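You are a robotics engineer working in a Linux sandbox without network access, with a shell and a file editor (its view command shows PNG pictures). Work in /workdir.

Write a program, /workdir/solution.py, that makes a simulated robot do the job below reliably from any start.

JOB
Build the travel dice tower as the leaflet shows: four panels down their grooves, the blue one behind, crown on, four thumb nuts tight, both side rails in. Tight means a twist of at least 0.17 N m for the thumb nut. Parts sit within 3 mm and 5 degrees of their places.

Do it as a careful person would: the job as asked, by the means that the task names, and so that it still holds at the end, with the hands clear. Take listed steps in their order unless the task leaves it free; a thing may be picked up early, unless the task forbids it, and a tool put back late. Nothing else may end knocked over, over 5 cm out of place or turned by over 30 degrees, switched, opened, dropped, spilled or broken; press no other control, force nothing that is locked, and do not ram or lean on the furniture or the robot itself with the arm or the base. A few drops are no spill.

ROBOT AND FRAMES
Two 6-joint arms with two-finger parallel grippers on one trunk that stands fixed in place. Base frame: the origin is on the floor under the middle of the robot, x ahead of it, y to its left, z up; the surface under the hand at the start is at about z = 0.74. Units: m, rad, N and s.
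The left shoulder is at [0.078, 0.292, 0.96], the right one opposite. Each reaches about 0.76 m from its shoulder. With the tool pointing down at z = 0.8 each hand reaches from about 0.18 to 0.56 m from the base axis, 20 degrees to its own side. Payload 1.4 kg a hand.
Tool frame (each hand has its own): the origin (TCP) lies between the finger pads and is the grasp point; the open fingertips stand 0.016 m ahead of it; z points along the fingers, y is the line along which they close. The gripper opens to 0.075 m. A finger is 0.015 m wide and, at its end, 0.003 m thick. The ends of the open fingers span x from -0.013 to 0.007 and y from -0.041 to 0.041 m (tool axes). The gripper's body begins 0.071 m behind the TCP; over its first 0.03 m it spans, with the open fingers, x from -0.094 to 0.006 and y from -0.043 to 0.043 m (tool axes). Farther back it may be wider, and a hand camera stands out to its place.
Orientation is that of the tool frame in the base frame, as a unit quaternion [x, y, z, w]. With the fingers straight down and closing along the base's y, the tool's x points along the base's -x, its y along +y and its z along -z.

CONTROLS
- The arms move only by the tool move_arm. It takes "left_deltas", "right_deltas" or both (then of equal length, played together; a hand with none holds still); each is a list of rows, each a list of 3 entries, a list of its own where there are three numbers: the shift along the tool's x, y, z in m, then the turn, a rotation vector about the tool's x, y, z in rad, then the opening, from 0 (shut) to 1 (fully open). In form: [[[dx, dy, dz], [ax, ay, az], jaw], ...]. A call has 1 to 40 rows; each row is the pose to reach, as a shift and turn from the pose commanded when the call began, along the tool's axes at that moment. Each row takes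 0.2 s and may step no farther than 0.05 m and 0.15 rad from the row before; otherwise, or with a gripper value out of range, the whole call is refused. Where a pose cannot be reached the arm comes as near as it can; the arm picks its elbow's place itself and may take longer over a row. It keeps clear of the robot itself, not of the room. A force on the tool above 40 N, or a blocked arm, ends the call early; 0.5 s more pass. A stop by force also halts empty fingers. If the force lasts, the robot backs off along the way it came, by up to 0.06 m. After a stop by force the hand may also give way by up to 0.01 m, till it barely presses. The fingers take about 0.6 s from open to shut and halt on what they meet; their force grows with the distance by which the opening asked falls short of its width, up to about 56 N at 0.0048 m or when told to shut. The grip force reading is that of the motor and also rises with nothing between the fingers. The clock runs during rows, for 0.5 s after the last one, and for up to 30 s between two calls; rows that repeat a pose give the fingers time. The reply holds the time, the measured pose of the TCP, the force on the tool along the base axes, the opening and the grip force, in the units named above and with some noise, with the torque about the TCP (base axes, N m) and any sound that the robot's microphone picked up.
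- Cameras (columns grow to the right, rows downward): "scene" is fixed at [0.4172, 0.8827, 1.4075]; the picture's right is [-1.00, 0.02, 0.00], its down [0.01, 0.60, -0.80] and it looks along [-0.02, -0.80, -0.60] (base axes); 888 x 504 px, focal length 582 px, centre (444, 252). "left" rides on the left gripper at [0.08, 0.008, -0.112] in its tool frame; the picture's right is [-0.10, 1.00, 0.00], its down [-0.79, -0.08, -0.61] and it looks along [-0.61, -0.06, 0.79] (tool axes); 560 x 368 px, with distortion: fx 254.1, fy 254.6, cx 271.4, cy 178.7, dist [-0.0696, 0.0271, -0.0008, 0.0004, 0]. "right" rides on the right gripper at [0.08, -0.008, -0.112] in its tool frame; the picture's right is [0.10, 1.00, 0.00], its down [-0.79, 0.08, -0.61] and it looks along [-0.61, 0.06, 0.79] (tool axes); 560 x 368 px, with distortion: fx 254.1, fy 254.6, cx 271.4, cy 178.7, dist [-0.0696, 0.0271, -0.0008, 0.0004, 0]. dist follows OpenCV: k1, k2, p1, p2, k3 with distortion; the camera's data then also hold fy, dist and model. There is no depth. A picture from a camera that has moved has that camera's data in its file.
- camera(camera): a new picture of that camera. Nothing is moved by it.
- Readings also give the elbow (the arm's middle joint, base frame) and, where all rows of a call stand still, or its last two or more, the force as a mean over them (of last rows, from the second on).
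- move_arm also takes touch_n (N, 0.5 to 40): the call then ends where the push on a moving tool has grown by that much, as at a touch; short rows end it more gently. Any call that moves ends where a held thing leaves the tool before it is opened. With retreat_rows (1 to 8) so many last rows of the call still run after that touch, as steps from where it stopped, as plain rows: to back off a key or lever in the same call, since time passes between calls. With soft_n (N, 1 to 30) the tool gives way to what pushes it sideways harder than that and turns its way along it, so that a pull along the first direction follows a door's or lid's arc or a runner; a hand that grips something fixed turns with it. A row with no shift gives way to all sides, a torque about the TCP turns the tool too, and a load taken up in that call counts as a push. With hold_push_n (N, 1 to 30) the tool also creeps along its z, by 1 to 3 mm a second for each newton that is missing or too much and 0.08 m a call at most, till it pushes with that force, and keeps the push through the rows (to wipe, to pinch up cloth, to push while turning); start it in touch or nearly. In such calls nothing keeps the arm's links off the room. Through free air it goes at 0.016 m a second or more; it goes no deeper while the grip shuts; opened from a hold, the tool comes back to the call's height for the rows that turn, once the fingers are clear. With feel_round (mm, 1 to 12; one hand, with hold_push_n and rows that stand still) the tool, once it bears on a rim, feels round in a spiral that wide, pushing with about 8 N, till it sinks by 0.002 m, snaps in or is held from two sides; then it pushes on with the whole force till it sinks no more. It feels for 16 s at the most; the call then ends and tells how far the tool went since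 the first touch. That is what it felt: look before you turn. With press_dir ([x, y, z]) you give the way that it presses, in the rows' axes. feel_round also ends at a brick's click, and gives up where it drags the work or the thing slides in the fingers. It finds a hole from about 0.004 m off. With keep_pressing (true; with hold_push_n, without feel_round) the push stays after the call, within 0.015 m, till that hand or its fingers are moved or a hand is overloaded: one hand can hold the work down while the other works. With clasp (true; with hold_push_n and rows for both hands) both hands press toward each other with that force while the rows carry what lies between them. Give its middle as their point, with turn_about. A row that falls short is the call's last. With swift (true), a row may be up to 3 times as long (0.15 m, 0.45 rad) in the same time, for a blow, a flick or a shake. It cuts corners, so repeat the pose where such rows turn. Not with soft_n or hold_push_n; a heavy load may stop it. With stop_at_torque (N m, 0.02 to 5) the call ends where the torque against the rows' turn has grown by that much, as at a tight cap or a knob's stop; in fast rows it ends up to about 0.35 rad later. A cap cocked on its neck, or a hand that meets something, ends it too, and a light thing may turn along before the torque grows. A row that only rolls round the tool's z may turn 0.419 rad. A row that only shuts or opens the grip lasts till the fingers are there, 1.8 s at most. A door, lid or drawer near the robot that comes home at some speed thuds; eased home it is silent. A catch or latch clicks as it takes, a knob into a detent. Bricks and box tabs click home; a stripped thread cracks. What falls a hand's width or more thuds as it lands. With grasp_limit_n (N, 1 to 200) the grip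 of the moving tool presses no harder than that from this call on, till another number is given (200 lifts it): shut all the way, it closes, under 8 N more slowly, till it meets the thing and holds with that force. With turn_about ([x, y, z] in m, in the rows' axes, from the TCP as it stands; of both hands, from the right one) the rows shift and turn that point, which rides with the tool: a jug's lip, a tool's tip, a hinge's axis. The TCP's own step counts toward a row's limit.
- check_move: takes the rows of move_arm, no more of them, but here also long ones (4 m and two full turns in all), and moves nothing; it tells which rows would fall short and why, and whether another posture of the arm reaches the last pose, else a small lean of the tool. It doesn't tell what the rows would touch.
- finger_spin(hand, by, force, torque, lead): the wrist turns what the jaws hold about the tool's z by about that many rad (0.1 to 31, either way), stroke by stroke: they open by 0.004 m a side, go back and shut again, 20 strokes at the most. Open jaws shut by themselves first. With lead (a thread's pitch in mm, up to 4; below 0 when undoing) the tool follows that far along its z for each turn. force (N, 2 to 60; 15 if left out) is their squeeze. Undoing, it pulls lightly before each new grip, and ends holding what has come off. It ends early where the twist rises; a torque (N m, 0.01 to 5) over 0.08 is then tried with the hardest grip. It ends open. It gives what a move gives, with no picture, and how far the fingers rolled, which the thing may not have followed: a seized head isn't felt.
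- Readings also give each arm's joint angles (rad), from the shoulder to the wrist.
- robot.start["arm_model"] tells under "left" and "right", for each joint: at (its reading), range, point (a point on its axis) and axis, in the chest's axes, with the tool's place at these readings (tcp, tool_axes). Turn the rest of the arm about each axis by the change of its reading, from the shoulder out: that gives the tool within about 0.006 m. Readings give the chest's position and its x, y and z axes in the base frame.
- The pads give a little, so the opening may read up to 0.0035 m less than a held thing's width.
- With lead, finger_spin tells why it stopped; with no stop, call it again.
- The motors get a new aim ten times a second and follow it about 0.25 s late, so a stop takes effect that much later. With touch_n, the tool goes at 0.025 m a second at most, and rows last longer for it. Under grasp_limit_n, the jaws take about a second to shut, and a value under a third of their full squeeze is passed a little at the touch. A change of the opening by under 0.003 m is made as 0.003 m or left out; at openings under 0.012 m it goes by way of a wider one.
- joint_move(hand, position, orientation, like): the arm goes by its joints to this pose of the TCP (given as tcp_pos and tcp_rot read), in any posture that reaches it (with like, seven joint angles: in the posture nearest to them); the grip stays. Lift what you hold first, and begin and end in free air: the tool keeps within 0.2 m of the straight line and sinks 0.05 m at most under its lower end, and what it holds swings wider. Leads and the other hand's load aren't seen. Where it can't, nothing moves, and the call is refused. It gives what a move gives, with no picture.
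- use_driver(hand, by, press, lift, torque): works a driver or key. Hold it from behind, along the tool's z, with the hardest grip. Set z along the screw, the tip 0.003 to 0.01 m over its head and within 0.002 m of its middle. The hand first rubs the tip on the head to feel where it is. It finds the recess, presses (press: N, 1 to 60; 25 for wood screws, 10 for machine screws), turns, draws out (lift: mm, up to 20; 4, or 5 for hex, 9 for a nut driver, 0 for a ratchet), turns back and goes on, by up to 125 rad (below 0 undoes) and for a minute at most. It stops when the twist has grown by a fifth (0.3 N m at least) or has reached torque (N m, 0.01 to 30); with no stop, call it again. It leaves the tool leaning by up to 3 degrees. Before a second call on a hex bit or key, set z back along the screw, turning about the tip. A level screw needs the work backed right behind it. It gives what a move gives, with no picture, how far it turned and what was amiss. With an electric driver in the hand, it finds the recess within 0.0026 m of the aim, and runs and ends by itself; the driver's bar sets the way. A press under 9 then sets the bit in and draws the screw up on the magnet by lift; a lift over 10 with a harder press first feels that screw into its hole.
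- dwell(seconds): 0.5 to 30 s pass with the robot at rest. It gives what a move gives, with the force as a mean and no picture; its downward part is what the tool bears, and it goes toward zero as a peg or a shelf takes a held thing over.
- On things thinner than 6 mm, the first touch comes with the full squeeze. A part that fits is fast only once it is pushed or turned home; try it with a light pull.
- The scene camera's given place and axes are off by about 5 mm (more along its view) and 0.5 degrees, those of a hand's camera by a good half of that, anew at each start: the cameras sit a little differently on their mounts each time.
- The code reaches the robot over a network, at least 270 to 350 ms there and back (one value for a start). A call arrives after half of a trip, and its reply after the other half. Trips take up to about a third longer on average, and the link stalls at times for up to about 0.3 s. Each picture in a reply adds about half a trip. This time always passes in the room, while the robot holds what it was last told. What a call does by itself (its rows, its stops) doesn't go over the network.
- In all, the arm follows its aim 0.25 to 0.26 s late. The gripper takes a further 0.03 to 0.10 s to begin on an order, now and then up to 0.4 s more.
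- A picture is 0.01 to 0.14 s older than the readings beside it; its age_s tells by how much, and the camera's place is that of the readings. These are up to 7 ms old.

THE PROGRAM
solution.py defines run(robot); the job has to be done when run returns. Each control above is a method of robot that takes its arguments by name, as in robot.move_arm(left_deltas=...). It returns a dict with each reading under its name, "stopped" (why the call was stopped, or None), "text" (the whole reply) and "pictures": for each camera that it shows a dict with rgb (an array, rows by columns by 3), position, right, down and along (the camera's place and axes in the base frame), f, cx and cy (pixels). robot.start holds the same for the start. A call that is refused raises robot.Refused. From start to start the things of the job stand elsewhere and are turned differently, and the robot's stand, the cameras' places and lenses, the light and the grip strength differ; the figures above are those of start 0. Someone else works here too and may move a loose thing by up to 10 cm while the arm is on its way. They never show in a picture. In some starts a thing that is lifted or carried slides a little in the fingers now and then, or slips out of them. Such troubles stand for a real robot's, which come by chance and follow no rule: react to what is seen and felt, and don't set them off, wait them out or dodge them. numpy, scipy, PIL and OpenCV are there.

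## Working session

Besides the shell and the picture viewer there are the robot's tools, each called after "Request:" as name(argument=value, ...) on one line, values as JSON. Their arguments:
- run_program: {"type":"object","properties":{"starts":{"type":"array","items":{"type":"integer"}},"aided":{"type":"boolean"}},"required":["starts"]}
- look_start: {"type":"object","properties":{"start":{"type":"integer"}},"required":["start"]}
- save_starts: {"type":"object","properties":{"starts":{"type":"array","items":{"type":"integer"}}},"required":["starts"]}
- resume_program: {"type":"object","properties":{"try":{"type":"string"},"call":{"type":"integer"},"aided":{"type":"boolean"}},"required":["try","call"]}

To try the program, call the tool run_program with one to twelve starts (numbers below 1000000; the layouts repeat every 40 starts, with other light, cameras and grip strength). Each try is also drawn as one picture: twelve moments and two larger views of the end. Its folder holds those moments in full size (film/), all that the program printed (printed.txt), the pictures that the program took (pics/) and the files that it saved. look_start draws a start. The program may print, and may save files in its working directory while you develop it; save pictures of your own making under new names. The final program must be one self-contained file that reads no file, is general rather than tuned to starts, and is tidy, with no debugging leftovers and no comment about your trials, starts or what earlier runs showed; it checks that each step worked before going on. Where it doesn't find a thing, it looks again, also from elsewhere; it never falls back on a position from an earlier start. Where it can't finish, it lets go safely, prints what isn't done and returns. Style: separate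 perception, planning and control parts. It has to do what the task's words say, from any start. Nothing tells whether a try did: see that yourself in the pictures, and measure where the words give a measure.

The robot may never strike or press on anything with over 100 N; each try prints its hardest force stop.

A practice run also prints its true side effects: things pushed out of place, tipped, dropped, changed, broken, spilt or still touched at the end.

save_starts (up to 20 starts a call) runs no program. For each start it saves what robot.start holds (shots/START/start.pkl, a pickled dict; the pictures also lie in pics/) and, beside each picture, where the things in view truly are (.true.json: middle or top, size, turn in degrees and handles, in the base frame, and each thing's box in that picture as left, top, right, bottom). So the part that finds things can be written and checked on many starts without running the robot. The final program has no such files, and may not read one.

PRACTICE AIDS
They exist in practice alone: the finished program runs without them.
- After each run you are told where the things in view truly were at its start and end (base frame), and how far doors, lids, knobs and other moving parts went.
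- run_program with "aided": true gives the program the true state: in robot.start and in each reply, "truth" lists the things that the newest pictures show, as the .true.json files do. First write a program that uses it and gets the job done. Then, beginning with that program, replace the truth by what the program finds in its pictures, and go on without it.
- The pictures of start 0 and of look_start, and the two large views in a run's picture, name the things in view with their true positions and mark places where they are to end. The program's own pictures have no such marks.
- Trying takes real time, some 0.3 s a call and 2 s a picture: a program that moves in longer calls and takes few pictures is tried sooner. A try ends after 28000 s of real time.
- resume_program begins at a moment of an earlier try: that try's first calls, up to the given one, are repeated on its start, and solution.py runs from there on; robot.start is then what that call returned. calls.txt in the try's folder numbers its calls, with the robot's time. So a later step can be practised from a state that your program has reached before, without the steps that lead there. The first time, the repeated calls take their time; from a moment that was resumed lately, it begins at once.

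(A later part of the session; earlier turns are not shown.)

```bash
cd /workdir; cat runs/016_start12/log.txt | grep -v ' see . frame' | cut -c1-230 | head -130
```

```text
[184 0s] ===== fit the rail 1
[186 449s]   see r nut 1 True (0.73 n71 c1.0 s1) moved 0.1 0.0 0.2s
[190 457s] gripped nut 1 0.0214 [-0.0003 -0.0001  0.0009 -0.0018  0.0026 -0.0048]
[192 459s]   see r nut 1 True (0.82 n55 c1.0 s7) moved 3.2 0.5 0.2s
[195 468s]   see l nut 1 True (0.57 n32 c1.0 s1) moved 0.7 0.3 0.1s
[196 468s]   see r nut 1 True (0.74 n54 c0.9 s3) moved 0.2 0.7 0.0s
[196 468s] watch [-1.8678 -0.0041 11.6593  0.0031 -0.003  -0.0028] doubt 0.54
[199 475s]   see l nut 1 True (0.49 n32 c1.0 s1) moved 0.3 0.1 0.1s
[200 475s]   see r nut 1 True (0.76 n54 c0.9 s2) moved 0.1 0.4 0.0s
[200 475s] watch [ 0.8598 -0.1759  5.01   -0.0087  0.0035 -0.0052] doubt 0.44
[202 483s] steer [ 0.  0. -5.] -> [ 0.0747  0.3388 -1.9459 -0.0036  0.001  -0.0071] [-1.7, -1.4, 0.7]
[203 483s]   see l nut 1 True (0.52 n29 c1.0 s1) moved 0.4 0.1 0.1s
[204 483s]   see r nut 1 True (0.59 n54 c0.9 s1) moved 0.0 0.1 0.0s
[204 483s] watch [ 0.081   0.3694 -1.6468 -0.0024 -0.0007 -0.0095] doubt 0.41
[205 483s]   see r nut 1 True (0.63 n54 c1.0 s2) moved 0.0 0.2 0.0s
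[205 483s] TRUTH [([0.308, -0.038, 0.827], -89.0, 0, 0.74), ([0.263, -0.029, 0.918], -128.0, 0, 0.911)] [-0.2545  0.2227  6.3374]
[206 487s] steer [0 0 4] -> [-0.1862  0.574   2.46   -0.0001 -0.0011 -0.0045] [-1.5, -2.9, -2.4]
[207 487s]   see r nut 1 True (0.64 n54 c1.0 s1) moved 0.0 0.1 0.0s
[207 487s] TRUTH [([0.308, -0.038, 0.827], -89.0, 0, 0.74), ([0.263, -0.028, 0.923], -128.0, 0, 0.915)] [-0.651   0.264  10.6533]
[208 490s] steer [ 0  0 -5] -> [ 0.9104  0.5483 -1.8374 -0.0016 -0.0012 -0.0049] [-0.5, -0.1, 3.3]
[209 490s]   see r nut 1 True (0.61 n55 c1.0 s3) moved 0.0 0.2 0.0s
[209 490s] TRUTH [([0.308, -0.038, 0.827], -89.0, 0, 0.74), ([0.263, -0.029, 0.918], -128.0, 0, 0.911)] [-0.2896  0.6421  6.2198]
[210 494s] steer [ 0.   0.  -5.   0.   1.2] -> [ 1.2465 -0.8048 -2.4906  0.0053  1.1923 -0.0073] [-0.4, -2.4, 0.9]
[211 494s]   see r nut 1 True (0.55 n54 c1.0 s3) moved 0.1 0.1 0.0s
[211 494s] TRUTH [([0.308, -0.038, 0.827], -89.0, 0, 0.74), ([0.263, -0.029, 0.918], 164.0, 0, 0.911)] [0.3568 0.3657 6.5397]
[212 496s] steer [0.  0.  4.  0.  1.2] -> [ 0.4784 -1.08   -1.0283  0.0043  1.1938 -0.0011] [-2.0, -2.2, -4.8]
[213 496s]   see r nut 1 True (0.57 n53 c1.0 s2) moved 0.1 0.0 0.0s
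[213 496s] TRUTH [([0.308, -0.038, 0.827], -89.0, 0, 0.74), ([0.263, -0.029, 0.918], 164.0, 0, 0.911)] [0.7471 0.5445 5.9943]
[214 499s] steer [ 0.   0.  -3.   0.   1.2] -> [ 0.9502  0.2541 -2.3462  0.0072  1.1991 -0.001 ] [0.7, -0.8, 0.2]
[215 499s]   see r nut 1 True (0.57 n53 c1.0 s2) moved 0.0 0.0 0.0s
[215 499s] TRUTH [([0.308, -0.038, 0.827], -89.0, 0, 0.74), ([0.263, -0.029, 0.918], 164.0, 0, 0.911)] [0.547  0.6261 6.0002]
[219 511s]   see r nut 1 True (0.60 n72 c1.0 s3) moved 0.9 0.0 0.1s
[219 511s] TRUTH [([0.308, -0.038, 0.827], -89.0, 0, 0.74), ([0.263, -0.029, 0.918], 164.0, 0, 0.911)] [ 0.1568 -0.1428  6.9019]
[224 524s] start err [-0.3551  0.1534  0.9768  0.0016  0.0032 -0.001 ] [-0.03, 0.0, 0.01]
[226 533s] end err 0.0232 0.0232 14.6 [ 0.9081  0.474  -0.5903  0.0064 -0.0032  0.0077] [-0.07, 0.02, 0.04] [1.5, -0.3, 0.6]
[227 533s]   see r nut 1 True (0.60 n59 c0.9 s3) moved 0.9 0.1 0.1s
[227 533s] TRUTH [([0.308, -0.038, 0.827], -89.0, 0, 0.74), ([0.263, -0.028, 0.918], -51.0, 0, 0.91)] [ 0.1045 -0.2594  5.9699]
[229 539s] start err [ 0.6062 -0.2312  0.4157  0.0006  0.0026 -0.0025] [0.02, 0.0, -0.02]
[231 549s] end err 0.023 0.0216 14.7 [ 1.3854  1.4092  0.0308  0.0078 -0.004   0.0098] [-0.01, -0.02, 0.08] [2.0, 2.2, 1.4]
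[232 549s]   see r nut 1 True (0.65 n59 c0.9 s2) moved 0.6 0.0 0.1s
[232 549s] TRUTH [([0.308, -0.038, 0.827], -89.0, 0, 0.74), ([0.262, -0.028, 0.917], 107.0, 0, 0.91)] [ 0.0993 -0.2337  5.3345]
[234 555s] start err [ 0.3224 -0.6892 -0.3898 -0.003   0.0055 -0.0009] [0.0, 0.04, -0.02]
[236 564s] end err 0.0224 0.0219 12.0 [ 0.7714  0.322  -0.7908  0.0065 -0.0029  0.006 ] [-0.04, -0.06, 0.07] [1.4, 0.8, -0.3]
[237 564s]   see r nut 1 True (0.71 n54 c0.9 s2) moved 0.5 0.0 0.1s
[237 564s] TRUTH [([0.307, -0.038, 0.827], -89.0, 0, 0.74), ([0.262, -0.028, 0.917], -115.0, 0, 0.909)] [ 0.0645 -0.1884  4.8285]
[239 570s] start err [ 0.4993 -0.5216  1.1258  0.0006  0.0009 -0.0002] [-0.01, -0.01, 0.0]
[241 579s] end err 0.0227 0.0225 13.3 [-0.5539 -0.9665 -0.1799  0.0001  0.0023  0.0103] [-0.07, 0.01, 0.08] [-0.4, -2.4, 0.4]
[242 579s]   see r nut 1 True (0.69 n57 c1.0 s2) moved 0.8 0.0 0.1s
[242 579s] TRUTH [([0.307, -0.038, 0.827], -90.0, 0, 0.74), ([0.262, -0.028, 0.916], 27.0, 0, 0.908)] [ 0.0885 -0.1893  4.0268]
[244 585s] start err [ 0.2809 -1.9074  0.4457 -0.0049  0.0038 -0.0004] [0.02, 0.0, -0.01]
[246 594s] end err 0.0231 0.0231 14.4 [-0.1733 -0.4004 -0.2955  0.0012  0.0043  0.008 ] [-0.02, -0.06, 0.04] [-1.0, -2.3, 0.1]
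[247 594s]   see r nut 1 True (0.70 n58 c1.0 s1) moved 0.4 0.0 0.1s
[247 594s] TRUTH [([0.307, -0.038, 0.827], -90.0, 0, 0.74), ([0.262, -0.028, 0.915], 170.0, 0, 0.908)] [ 0.0955 -0.1621  3.5825]
[249 600s] start err [ 0.8308 -0.4573  0.6226 -0.0009  0.0029 -0.004 ] [-0.03, -0.01, -0.01]
[251 609s] end err 0.0231 0.023 14.8 [-0.547  -0.9039 -0.5309 -0.0033 -0.0001  0.0101] [0.1, -0.09, 0.03] [-0.9, -1.6, 0.3]
[252 609s]   see r nut 1 True (0.79 n58 c1.0 s5) moved 1.2 0.0 0.1s
[252 609s] TRUTH [([0.307, -0.038, 0.827], -90.0, 0, 0.74), ([0.262, -0.028, 0.915], -42.0, 0, 0.907)] [ 0.0976 -0.1521  2.3326]
[254 615s] start err [-0.2732 -1.024   0.227  -0.0002  0.0042 -0.006 ] [0.01, 0.01, -0.02]
[256 624s] end err 0.0223 0.0218 11.4 [-0.7151 -0.7463  0.0909  0.0029  0.006   0.0067] [0.03, -0.03, 0.06] [-1.1, -1.7, 0.5]
[257 624s]   see r nut 1 True (0.64 n54 c1.0 s3) moved 0.8 0.0 0.1s
[257 624s] TRUTH [([0.307, -0.038, 0.827], -90.0, 0, 0.74), ([0.262, -0.028, 0.914], 108.0, 0, 0.907)] [ 0.0967 -0.1309  1.4811]
[259 630s] start err [-0.151  -0.5822  0.384  -0.0021  0.0044 -0.006 ] [0.01, 0.01, 0.01]
[261 638s] end err 0.0226 0.0222 12.5 [-0.4789 -0.9817  0.0192 -0.0018  0.0011  0.0123] [0.02, 0.02, 0.1] [1.3, 2.7, 0.6]
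[262 638s]   see r nut 1 True (0.77 n54 c1.0 s2) moved 0.0 0.0 0.1s
[262 638s] TRUTH [([0.307, -0.038, 0.827], -90.0, 0, 0.74), ([0.262, -0.028, 0.914], -112.0, 0, 0.906)] [ 0.1207 -0.0974  1.483 ]
[264 644s] start err [ 0.4134 -0.4969 -0.0309 -0.0063  0.0036 -0.0037] [0.0, 0.01, 0.01]
[266 653s] end err 0.0229 0.0228 14.2 [-1.1617 -1.2694 -0.9839 -0.0023  0.0041  0.009 ] [-0.01, 0.0, 0.02] [-0.7, -0.3, -0.7]
[267 653s]   see r nut 1 True (0.74 n55 c1.0 s3) moved 0.7 0.0 0.1s
[267 653s] TRUTH [([0.307, -0.038, 0.827], -90.0, 0, 0.74), ([0.262, -0.028, 0.913], 30.0, 0, 0.905)] [ 0.1372 -0.0643  0.7818]
[269 659s] start err [ 1.0436  0.462   0.6721 -0.0026  0.0009 -0.0051] [-0.01, 0.0, -0.04]
[271 669s] end err 0.0232 0.0224 11.2 [ 0.472  -0.283  -0.179   0.0045 -0.0028  0.0241] [-0.02, -0.05, 0.12] [-2.0, -2.1, 1.1]
[272 669s]   see r nut 1 True (0.73 n57 c1.0 s2) moved 0.7 0.0 0.1s
[272 669s] TRUTH [([0.307, -0.038, 0.827], -90.0, 0, 0.74), ([0.262, -0.028, 0.912], -155.0, 0, 0.905)] [ 0.1502 -0.0378  0.0986]
[274 675s] start err [ 0.2533 -1.1588  0.6213 -0.0058  0.0057 -0.0015] [0.0, -0.01, 0.01]
[276 680s] # 276 move_arm ["right joints allow a turn about the tool's z of: [3.491, -0.698]", 'stopped in row 6 (right hand): the torque grew by the amount asked; the commanded pose is now the measured one']
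[276 680s] the right arm stopped: stopped in row 6 (right hand): the torque grew by the amount asked; the commanded pose is now the measured one
[276 680s] end err 0.0231 0.0222 10.6 [-1.5321 -2.8063 -0.1464 -0.0117 -0.02   -3.136 ] [0.02, -0.05, -0.01] [-1.1, -1.3, -0.7]
[277 680s]   see r nut 1 True (0.71 n58 c0.9 s2) moved 0.6 0.0 0.1s
[277 680s] TRUTH [([0.307, -0.038, 0.827], -90.0, 0, 0.74), ([0.262, -0.028, 0.912], -155.0, 0, 0.905)] [ 0.2244 -0.0026 -0.5265]
[277 680s] ALL DONE
```

```bash
cd /workdir && ls && wc -l src/*.py dev/*.py
```

```text
build.py
dev
mont.py
pics
runs
sh.py
shots
show.py
solution.py
src
start0
v
   131 src/10_geometry.py
   104 src/20_arm.py
   232 src/30_shapes.py
   223 src/40_vision.py
   310 src/50_world.py
   407 src/60_planning.py
   127 src/70_control.py
   383 src/80_job.py
   111 dev/cal.py
    39 dev/dims.py
     7 dev/ed.py
    80 dev/harness.py
    57 dev/kin.py
    12 dev/lay.py
     6 dev/lg.py
    40 dev/mot.py
    42 dev/off.py
    15 dev/t.py
    12 dev/t10.py
    13 dev/t2.py
    59 dev/t3.py
    15 dev/t4.py
    43 dev/t5.py
    17 dev/t6.py
    10 dev/t7.py
    69 dev/t8.py
    15 dev/t9.py
   116 dev/vis.py
    96 dev/vis2.py
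    10 dev/x1.py
    20 dev/x2.py
    52 dev/x_nut.py
  2873 total
```

```bash
cd /workdir && cat src/80_job.py
```

```text
# ======================================================================
# The job
# ======================================================================

NUDGED = (sd6(3, 0.1, 0.05, 1.5),)
SHOVED = NUDGED + (sd6(12, 0.1, 0.05, 6),)
SLID = (sd_in_pads(3, 3), sd_in_pads(8, 9))


def disc(centre, radius, height):
    P = lattice(span(-1, 1, 7), span(-1, 1, 7), [0])
    return P[np.linalg.norm(P, axis=1) < 1.1] * radius + (centre[0], centre[1], height)


class Builder:
    """The steps of the job and the skills that they share."""

    def __init__(self, robot):
        self.world = World(robot.start)
        self.arms = Arms(robot, self.world)
        self.start_pictures = robot.start['pictures']

    # -- looking

    def look(self, hand, *names, wider=NUDGED):
        """Takes a picture and corrects the poses of these things; tells for each whether it was seen."""
        view = self.world.view(hand, self.arms.picture(hand))
        return [self.world.recognise(view, name, SLID if self.world.things[name].parent in SIDE else wider) for name in names]

    def face(self, hand, groups, distances, unlike=(), **wishes):
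        """Takes a hand to where its camera sees these groups of points."""
        for attempt in range(2):
            for q in choose_view(self.world, hand, groups, distances, unlike, **wishes):
                if np.array_equal(q, self.world.q[hand]) or self.arms.travel(hand, q, jaw=OPENING):
                    return self.world.camera(hand)[0][:3, 3]
            if attempt or self.holding(OTHER[hand]):
                raise Trouble(f'the {hand} hand finds no place to look from')
            self.arms.park(OTHER[hand])

    def holding(self, hand):
        return next((name for name in self.world.known() if self.world.things[name].parent == hand), None)

    def inspect(self, hand, name, also=(), before=(), unlike=(), wider=NUDGED, tries=3):
        """Looks at a thing from one place after another, until it is seen."""
        eyes, size = list(unlike), self.world.things[name].shape.radius
        for _ in range(tries):
            eyes.append(self.face(hand, [marks_of(self.world, name)], (0.17 + 0.6 * size, 0.22 + size), eyes))
            if self.look(hand, *before, name, *also, wider=wider)[len(before)]:
                return True
        return False

    def find(self, hand, name, centre, reach, shape=None):
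        """Searches the table round a point for one of the big things."""
        world, eyes = self.world, []
        for attempt in range(7):
            spot = np.array(centre) + world.rng.uniform(-0.08, 0.08, 2) * (attempt > 0)
            eyes.append(self.face(hand, [disc(spot, 0.15, TABLE + 0.03)], (0.33, 0.45), eyes[-2:]))
            view = world.view(hand, self.arms.picture(hand))
            for seen in world.scan(view, name, centre, reach, TABLE, shape)[:1]:
                if seen.merit() > 0.52:
                    world.adopt(hand, name, seen, TABLE)
                    if name == 'stand':
                        for panel in PANELS:
                            world.put(panel, 'stand', IN_STAND[panel], sd6(0.5, 0.2, 0.5, 0.3))
                    if self.inspect(hand, name, unlike=eyes[-1:], wider=SHOVED, tries=2):
                        return
                    for wrong in [name] + list(PANELS) * (name == 'stand'):
                        world.forget(wrong)
        raise Trouble(f'the {name} was not found')

    # -- the first look round

    def learn_cameras(self):
        for hand in SIDE:
            picture = self.start_pictures[hand]
            for attempt in range(4):
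                if self.world.learn_mount(hand, picture):
                    break
                self.arms.slide(hand, shift(0, 0.03 * SIDE[hand], 0) @ self.world.pose(hand) @ turn('z', 0.2))
                picture = self.arms.picture(hand)
            self.world.view(hand, picture)

    def survey(self):
        world = self.world
        if 'tray' not in world.known():
            self.find('right', 'tray', (0.44, -0.28), 0.2)
        if 'stand' not in world.known():
            self.find('left', 'stand', (0.41, 0.3), 0.2, stand_shape(PANELS[:3]))
        self.arms.park('right')
        middle = (world.pose('stand')[:2, 3] + world.pose('tray')[:2, 3]) / 2
        if 'frame' not in world.known():
            self.find('left', 'frame', middle, 0.2)
        self.arms.park('left')
        if not self.inspect('right', 'frame', also=['tray', 'stand'], wider=SHOVED):
            world.forget('frame')
            raise Trouble('the frame is not where it was seen')
        self.find_parts()
        self.arms.park('right')
        front = min(apply(world.pose(name), world.things[name].shape.corners)[:, 0].min() for name in ('stand', 'tray'))
        strip = lattice(front - span(0, 0.13, 5), middle[1] + span(-0.1, 0.1, 5), [TABLE + MM])
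        eyes = []
        while len(eyes) < 3 and (not eyes or world.table_edge > max(front - 0.07, 0.22)):
            eyes.append(self.face('left', [strip], (0.26, 0.34), eyes))
            self.look('left', 'frame', 'stand', 'tray')
            world.find_table_edge(world.latest['left'], front, middle[1])

    def find_parts(self):
        """Searches the tray for the crown, the rails and the nuts whose places are not known."""
        world, eyes = self.world, []
        tray = world.pose('tray')
        for attempt in range(8):
            if all(name in world.known() for name in ('crown',) + RAILS + NUTS):
                return
            spot = apply(tray, world.rng.uniform(-0.08, 0.08, 3) * (attempt > 0))
            eyes.append(self.face('right', [disc(spot, 0.12 if attempt < 2 else 0.07, TABLE + 0.02)], (0.24, 0.32), eyes[-2:]))
            self.look('right', 'tray')
            for names in (('crown',), NUTS, RAILS):
                self.spot_parts(world.latest['right'], names, tray[:2, 3], 0.15, TABLE + TRAY_FLOOR * MM)
        raise Trouble('not all parts were found in the tray')

    def spot_parts(self, view, names, centre, reach, height):
        """Takes what a view shows of like parts, at places that are not taken, as the missing ones."""
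        world = self.world
        missing = [name for name in names if name not in world.known()]
        for seen in world.scan(view, missing[0], centre, reach, height, keep=4 + 2 * len(names)) if missing else []:
            shape = world.things[names[0]].shape
            P = apply(world.camera(view.hand)[0] @ seen.C, shape.points * (0.8, 0.8, 0) + shape.middle)
            taken = Solid(b for name in world.known() for b in world.things[name].shape.placed(world.pose(name)))
            good = seen.merit() > (0.45 if names[0] in NUTS else 0.66) and seen.colour > 0.6
            if missing and good and (taken.distance(P) < 0.5 * MM).mean() < 0.05:
                world.adopt(view.hand, missing.pop(0), seen, height)

    # -- taking and letting go

    def stand_off(self, hand, T):
        """Joint readings a little back from a tool pose."""
        poses = np.array([shift(0, 0, up) @ T @ shift(0, 0, -back) for up, back in
                          [(0.012, 0.045), (0.005, 0.04), (0.03, 0.02), (0.042, 0.0), (0.0, 0.03)]])
        q, slack = self.world.joints_for(hand, poses)
        return q[np.minimum(slack, SPARE_REACH / 2).argmax()]

    def take(self, hand, name, grip):
        """Looks at a thing from just above, goes down on it and shuts the fingers."""
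        world, arms, kind = self.world, self.arms, kind_of(name)
        planned, holder = world.pose(name), world.things[name].parent
        arms.go(hand, self.stand_off(hand, planned @ grip), jaw=OPENING)
        seen = self.look(hand, *[holder] * bool(holder), name)
        if not any(seen) or apart(planned, world.pose(name))[0] > 0.012:
            raise Trouble(f'the {name} is not where it was')
        T = world.pose(name) @ grip
        arms.slide(hand, T @ shift(0, 0, -0.03), jaw=WIDTH[kind] + MARGIN[kind])
        arms.sync(hand)
        arms.slide(hand, T @ shift(0, 0, -0.01), step=7 * MM)
        arms.settle(hand, T, within=1.2 * MM)
        width = arms.grip(hand, 0)
        print('gripped', name, width, untwist(inv(T) @ world.pose(hand)))
        if not -4 * MM < width - WIDTH[kind] < 2.5 * MM:
            self.let_go(hand)
            raise Trouble(f'the fingers missed the {name}')
        world.put(name, hand, self.between_pads(world.relative(name, hand), grip), sd_in_pads(1.5, 1.2))

    @staticmethod
    def between_pads(held, grip):
        """A thing's pose in the tool, squared up and centred as the pads make it."""
        off = untwist(held @ grip)
        return twist(off * [1, 0, 1, 0, 1, 0]) @ inv(grip)

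    def let_go(self, hand):
        """Opens the fingers a little and draws the hand back."""
        world, arms = self.world, self.arms
        arms.grip(hand, min(world.opening[hand] + RELEASE, OPENING))
        arms.slide(hand, world.chain(hand, self.stand_off(hand, arms.target(hand)))[6])

    # -- the frame

    def place_frame(self):
        """Carries the empty frame to where both hands reach it."""
        world = self.world
        goal = choose_frame_place(world)
        for _ in range(8):
            distance, angle = apart(world.pose('frame'), goal)
            if distance < 7 * MM and angle < 0.06:
                return
            way = frame_way(world, goal)
            hand, grip, count = choose_frame_grip(world, way)
            if hand is None:
                raise Trouble('the frame is out of reach')
            self.arms.park(OTHER[hand])
            self.take(hand, 'frame', grip)
            self.carry_frame(hand, way[:count])
            if not self.inspect(hand, 'frame', also=['stand', 'tray'], wider=SHOVED):
                raise Trouble('the frame is not where it was put')
        raise Trouble('the frame does not get to its place')

    def carry_frame(self, hand, way):
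        world, arms = self.world, self.arms
        grip, unloaded = inv(world.things['frame'].T), arms.lag[hand]
        raised = shift(0, 0, 9 * MM) @ arms.target(hand)
        for _ in range(4):
            arms.slide(hand, raised, step=4 * MM)
            arms.sync(hand)
            print('lift', untwist(inv(raised) @ world.pose(hand)), untwist(arms.lag[hand]), arms.reply[hand + '_force'])
        arms.follow(hand, shift(0, 0, 9 * MM) @ way @ grip)
        print('carried', untwist(inv(way[-1]) @ world.pose('frame')))
        arms.sync(hand)
        arms.slide(hand, shift(0, 0, 5 * MM) @ way[-1] @ grip, step=3 * MM)
        arms.lag[hand] = unloaded
        arms.slide(hand, way[-1] @ grip, step=3 * MM)
        print('down', untwist(inv(way[-1]) @ world.pose('frame')))
        T = world.pose('frame')
        world.put('frame', None, flat(T[0, 3], T[1, 3], TABLE, yaw_of(T)), sd6(3, 0.2, 0.05, 1.5))
        self.let_go(hand)

    # -- parts on their way to the frame

    def fetch(self, hand, name, seat):
        """Takes and lifts a part, unless the hand has it already, and tells its way into its seat."""
        world, arms = self.world, self.arms
        frame = world.pose('frame')[None]
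        if self.holding(hand) != name:
            plan = rate_plans(world, hand, name, seat, frame)[1][0]
            if plan is None:
                raise Trouble(f'the {name} is out of reach')
            self.take(hand, name, plan[0])
            arms.slide(hand, shift(0, 0, 0.035) @ arms.target(hand), step=6 * MM)
            arms.sync(hand)
            self.look(hand, name)
        return rate_plans(world, hand, name, seat, frame, inv(world.relative(name, hand)))[1][0][1]

    def tool_for(self, hand, name, T):
        """The tool's pose that gives a held part this pose in the frame."""
        return self.world.pose('frame') @ T @ inv(self.world.relative(name, hand))

    def watch(self, hand, way):
        """Measures a held part against the frame with both cameras; tells whether that is sure enough."""
        world, name = self.world, way.name
        seen = np.array([self.look(eye, 'frame', name) for eye in (OTHER[hand], hand)], bool)
        doubt = max(world.doubt(name, 'frame', (s * way.half * MM, 0, 0)) for s in (-1, 1))
        print('watch', way.values(world.relative(name, 'frame')), 'doubt %.2f' % (1000 * doubt))
        return seen.any(0).all() and doubt < (0.6 if name in NUTS else 1.1) * MM

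    def present(self, hand, way):
        """Brings a held part near its seat, and the other hand to where it sees both."""
        world, name, eyes = self.world, way.name, []
        q = world.joints_for(hand, np.array([self.tool_for(hand, name, T) for T in way.passes()]))[0]
        self.arms.go(hand, q[1])
        mouth = apply(world.pose('frame') @ way.seat, (0, 0, way.depth * MM))
        for _ in range(3):
            groups = [marks_of(world, 'frame', mouth), marks_of(world, name, mouth)]
            near, steep = ((0.11, 0.19), 0.0) if name in NUTS else ((0.17, 0.25), 0.3)
            eyes.append(self.face(OTHER[hand], groups, near, eyes, partner=q, steep=steep))
            if self.watch(hand, way):
                return self.arms.sync(hand)
        raise Trouble(f'the {name} cannot be seen well enough over the frame')

    def steer(self, hand, way, *rows):
        """Takes a held part through rows of Entry values; tells where it has got to."""
        self.arms.follow(hand, [self.tool_for(hand, way.name, way.pose(*row)) for row in rows])
        at = way.values(self.world.relative(way.name, 'frame'))
        print('steer', np.array(rows[-1]), '->', at, self.arms.reply[hand + '_force'])
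        return at

    def poise(self, hand, way, values, within=1.2 * MM):
        self.arms.settle(hand, self.tool_for(hand, way.name, way.pose(*values)), way.half * MM * 2, within, 5 * MM)

    def seat_part(self, hand, name, seat, insert):
        """Puts a part in its seat by the given skill, which tells whether it went in."""
        world = self.world
        if world.things[name].parent != 'frame':
            way = self.fetch(hand, name, seat)
            self.present(hand, way)
            if not insert(hand, way):
                self.withdraw(hand, way)
                raise Trouble(f'the {name} did not go in')
            world.put(name, 'frame', way.seat, sd6(0.5, 0.6, 0.3, 0.3))
            self.let_go(hand)
        self.check_seated(hand, name, seat)

    def withdraw(self, hand, way):
        height = way.values(self.world.relative(way.name, 'frame'))[2]
        self.arms.slide(hand, shift(0, 0, (12 - min(height, 0)) * MM) @ self.world.pose(hand), step=5 * MM)
        self.arms.sync(hand)

    def check_seated(self, hand, name, seat):
        world = self.world
        seen = [self.look(eye, 'frame', name, wider=())[1] for eye in SIDE]
        if not any(seen) and not self.inspect(hand, name, before=['frame'], wider=()):
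            raise Trouble(f'the {name} is not seen in its place')
        T = world.relative(name, 'frame')
        print('seated', untwist(inv(seat) @ T))

    def lower_home(self, hand, way, reach):
        """Lets a part that has entered down into its seat, as far as the fingers have room."""
        lifts = np.arange(0, 30, 2)
        tools = shift(0, 0, lifts * MM) @ way.seat @ inv(self.world.relative(way.name, hand))
        short = lifts[np.argmax(finger_room(self.world, way.name, tools) > 2.5 * MM)]
        goal, height = (short or -5) - way.depth, way.values(self.world.relative(way.name, 'frame'))[2]
        while height > short + 3 - way.depth:
            low = max(goal, height - 55)
            before, height = height, self.steer(hand, way, *[(reach, 0, h) for h in np.arange(low, height, 5)[::-1]])[2]
            if height > before - 2:
                return height < (25 if way.name in PANELS else 5) - way.depth
        return True

    # -- the skills for each kind of part

    def insert_panel(self, hand, way):
        """One corner of the foot is swept along a post till it slips into the groove; then the other sinks in."""
        self.arms.slide(hand, self.tool_for(hand, way.name, way.pose(*OVER_GROOVE)), step=5 * MM)
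        self.arms.sync(hand)
        self.watch(hand, way)
        self.poise(hand, way, (31, -2, -4, 0.1, 0.16))
        at = self.steer(hand, way, *np.linspace((31, -2, -4, 0.1, 0.16), (38.5, -2, -4, 0.1, 0.16), 5))
        inside, last = min(at[0] + 2.4, 38.5), (38.5, -2, -4, 0.1, 0.16)
        for sweep in (5, -6, 8, -9):
            far, pressed = (41, sweep, -4, 0.1, 0.16), (43.5, 0, -4, 0.1, 0.08)
            at, last = self.steer(hand, way, *np.linspace(last, far, 9), *np.linspace(far, pressed, 7)), pressed
            if at[0] > inside:
                break
        else:
            return False
        self.steer(hand, way, *np.linspace(pressed, (43.5, 0, -4, 0.1, 0), 4),
                   *[(43.5 - k / 5, 0, -4 - k / 3, 0.1 - k / 150, 0.025 * math.sin(k * math.pi / 3)) for k in range(1, 13)],
                   *np.linspace((41, 0, -8, 0.02, 0), (40, 0, -16, 0, 0), 4))
        for swing in (0.04, 0.07, None):
            at = way.values(self.world.relative(way.name, 'frame'))
            if at[2] + 79 * at[3] < -8:
                return self.lower_home(hand, way, PANEL_HALF)
            if swing:
                self.steer(hand, way, *[(42, 0, -12 - k / 4, 0, swing * math.sin(k * math.pi / 4)) for k in range(1, 17)])
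        return False

    def insert_crown(self, hand, way):
        """The crown circles a little as it sinks onto the studs' points."""
        self.poise(hand, way, (0, 0, 4))
        self.watch(hand, way)
        self.poise(hand, way, (0, 0, 3), 0.8 * MM)
        for radius in (1.5, 3, 4.5):
            t = np.arange(1, 19)
            wide = radius * np.minimum(1, np.minimum(t, 18 - t) / 4)
            at = self.steer(hand, way, *np.column_stack([wide * np.cos(t), wide * np.sin(t), 2 - 0.55 * t, 0 * t, 0.008 * wide * np.sin(0.6 * t)]))
            if at[2] < -4.5:
                return self.lower_home(hand, way, 0)
        return False

    def insert_rail(self, hand, way):
        """One end of the rail goes into the slot and along to its end; then the other sinks in."""
        self.arms.slide(hand, self.tool_for(hand, way.name, way.pose(46, 0, 7, 0.06)), step=5 * MM)
        self.arms.sync(hand)
        self.watch(hand, way)
        self.poise(hand, way, (46, 0, 3, 0.06))
        for swing in (1.5, 3, 4.5):
            self.steer(hand, way, *[(46, swing * math.sin(k * math.pi / 3), 2 - 0.65 * k, 0.06) for k in range(1, 13)])
            at = self.steer(hand, way, *[(min(46 + k, 51), 0, -6 - k / 4, max(0.06 - 0.007 * k, -0.01), 0.012 * swing * math.sin(k * math.pi / 3))
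                                         for k in range(1, 13)], (48, 0, -10), (48, 0, -10))
            if max(at[2], at[2] + 96 * at[3]) < -3:
                return True
        return False

    def steps(self):
        def part(hand, name, seat, insert):
            return f'fit the {name}', lambda: self.seat_part(hand, name, seat, insert)
        return ([('learn the cameras', self.learn_cameras), ('find the kit', self.survey), ('set the frame', self.place_frame)]
                + [part('left', name, PANEL_SEAT[name], self.insert_panel) for name in PANELS]
                + [part('right', 'crown', CROWN_SEAT, self.insert_crown)]
                + [part('right', name, seat, self.insert_rail) for name, seat in zip(RAILS, RAIL_SEATS)])

    def insist(self, title, step):
        for attempt in range(4):
            try:
                step()
                return True
            except Trouble as trouble:
                print(f'{title}: {trouble}', loud=True)
        return False


def run(robot):
    builder = Builder(robot)
    for title, step in builder.steps():
        step()
```

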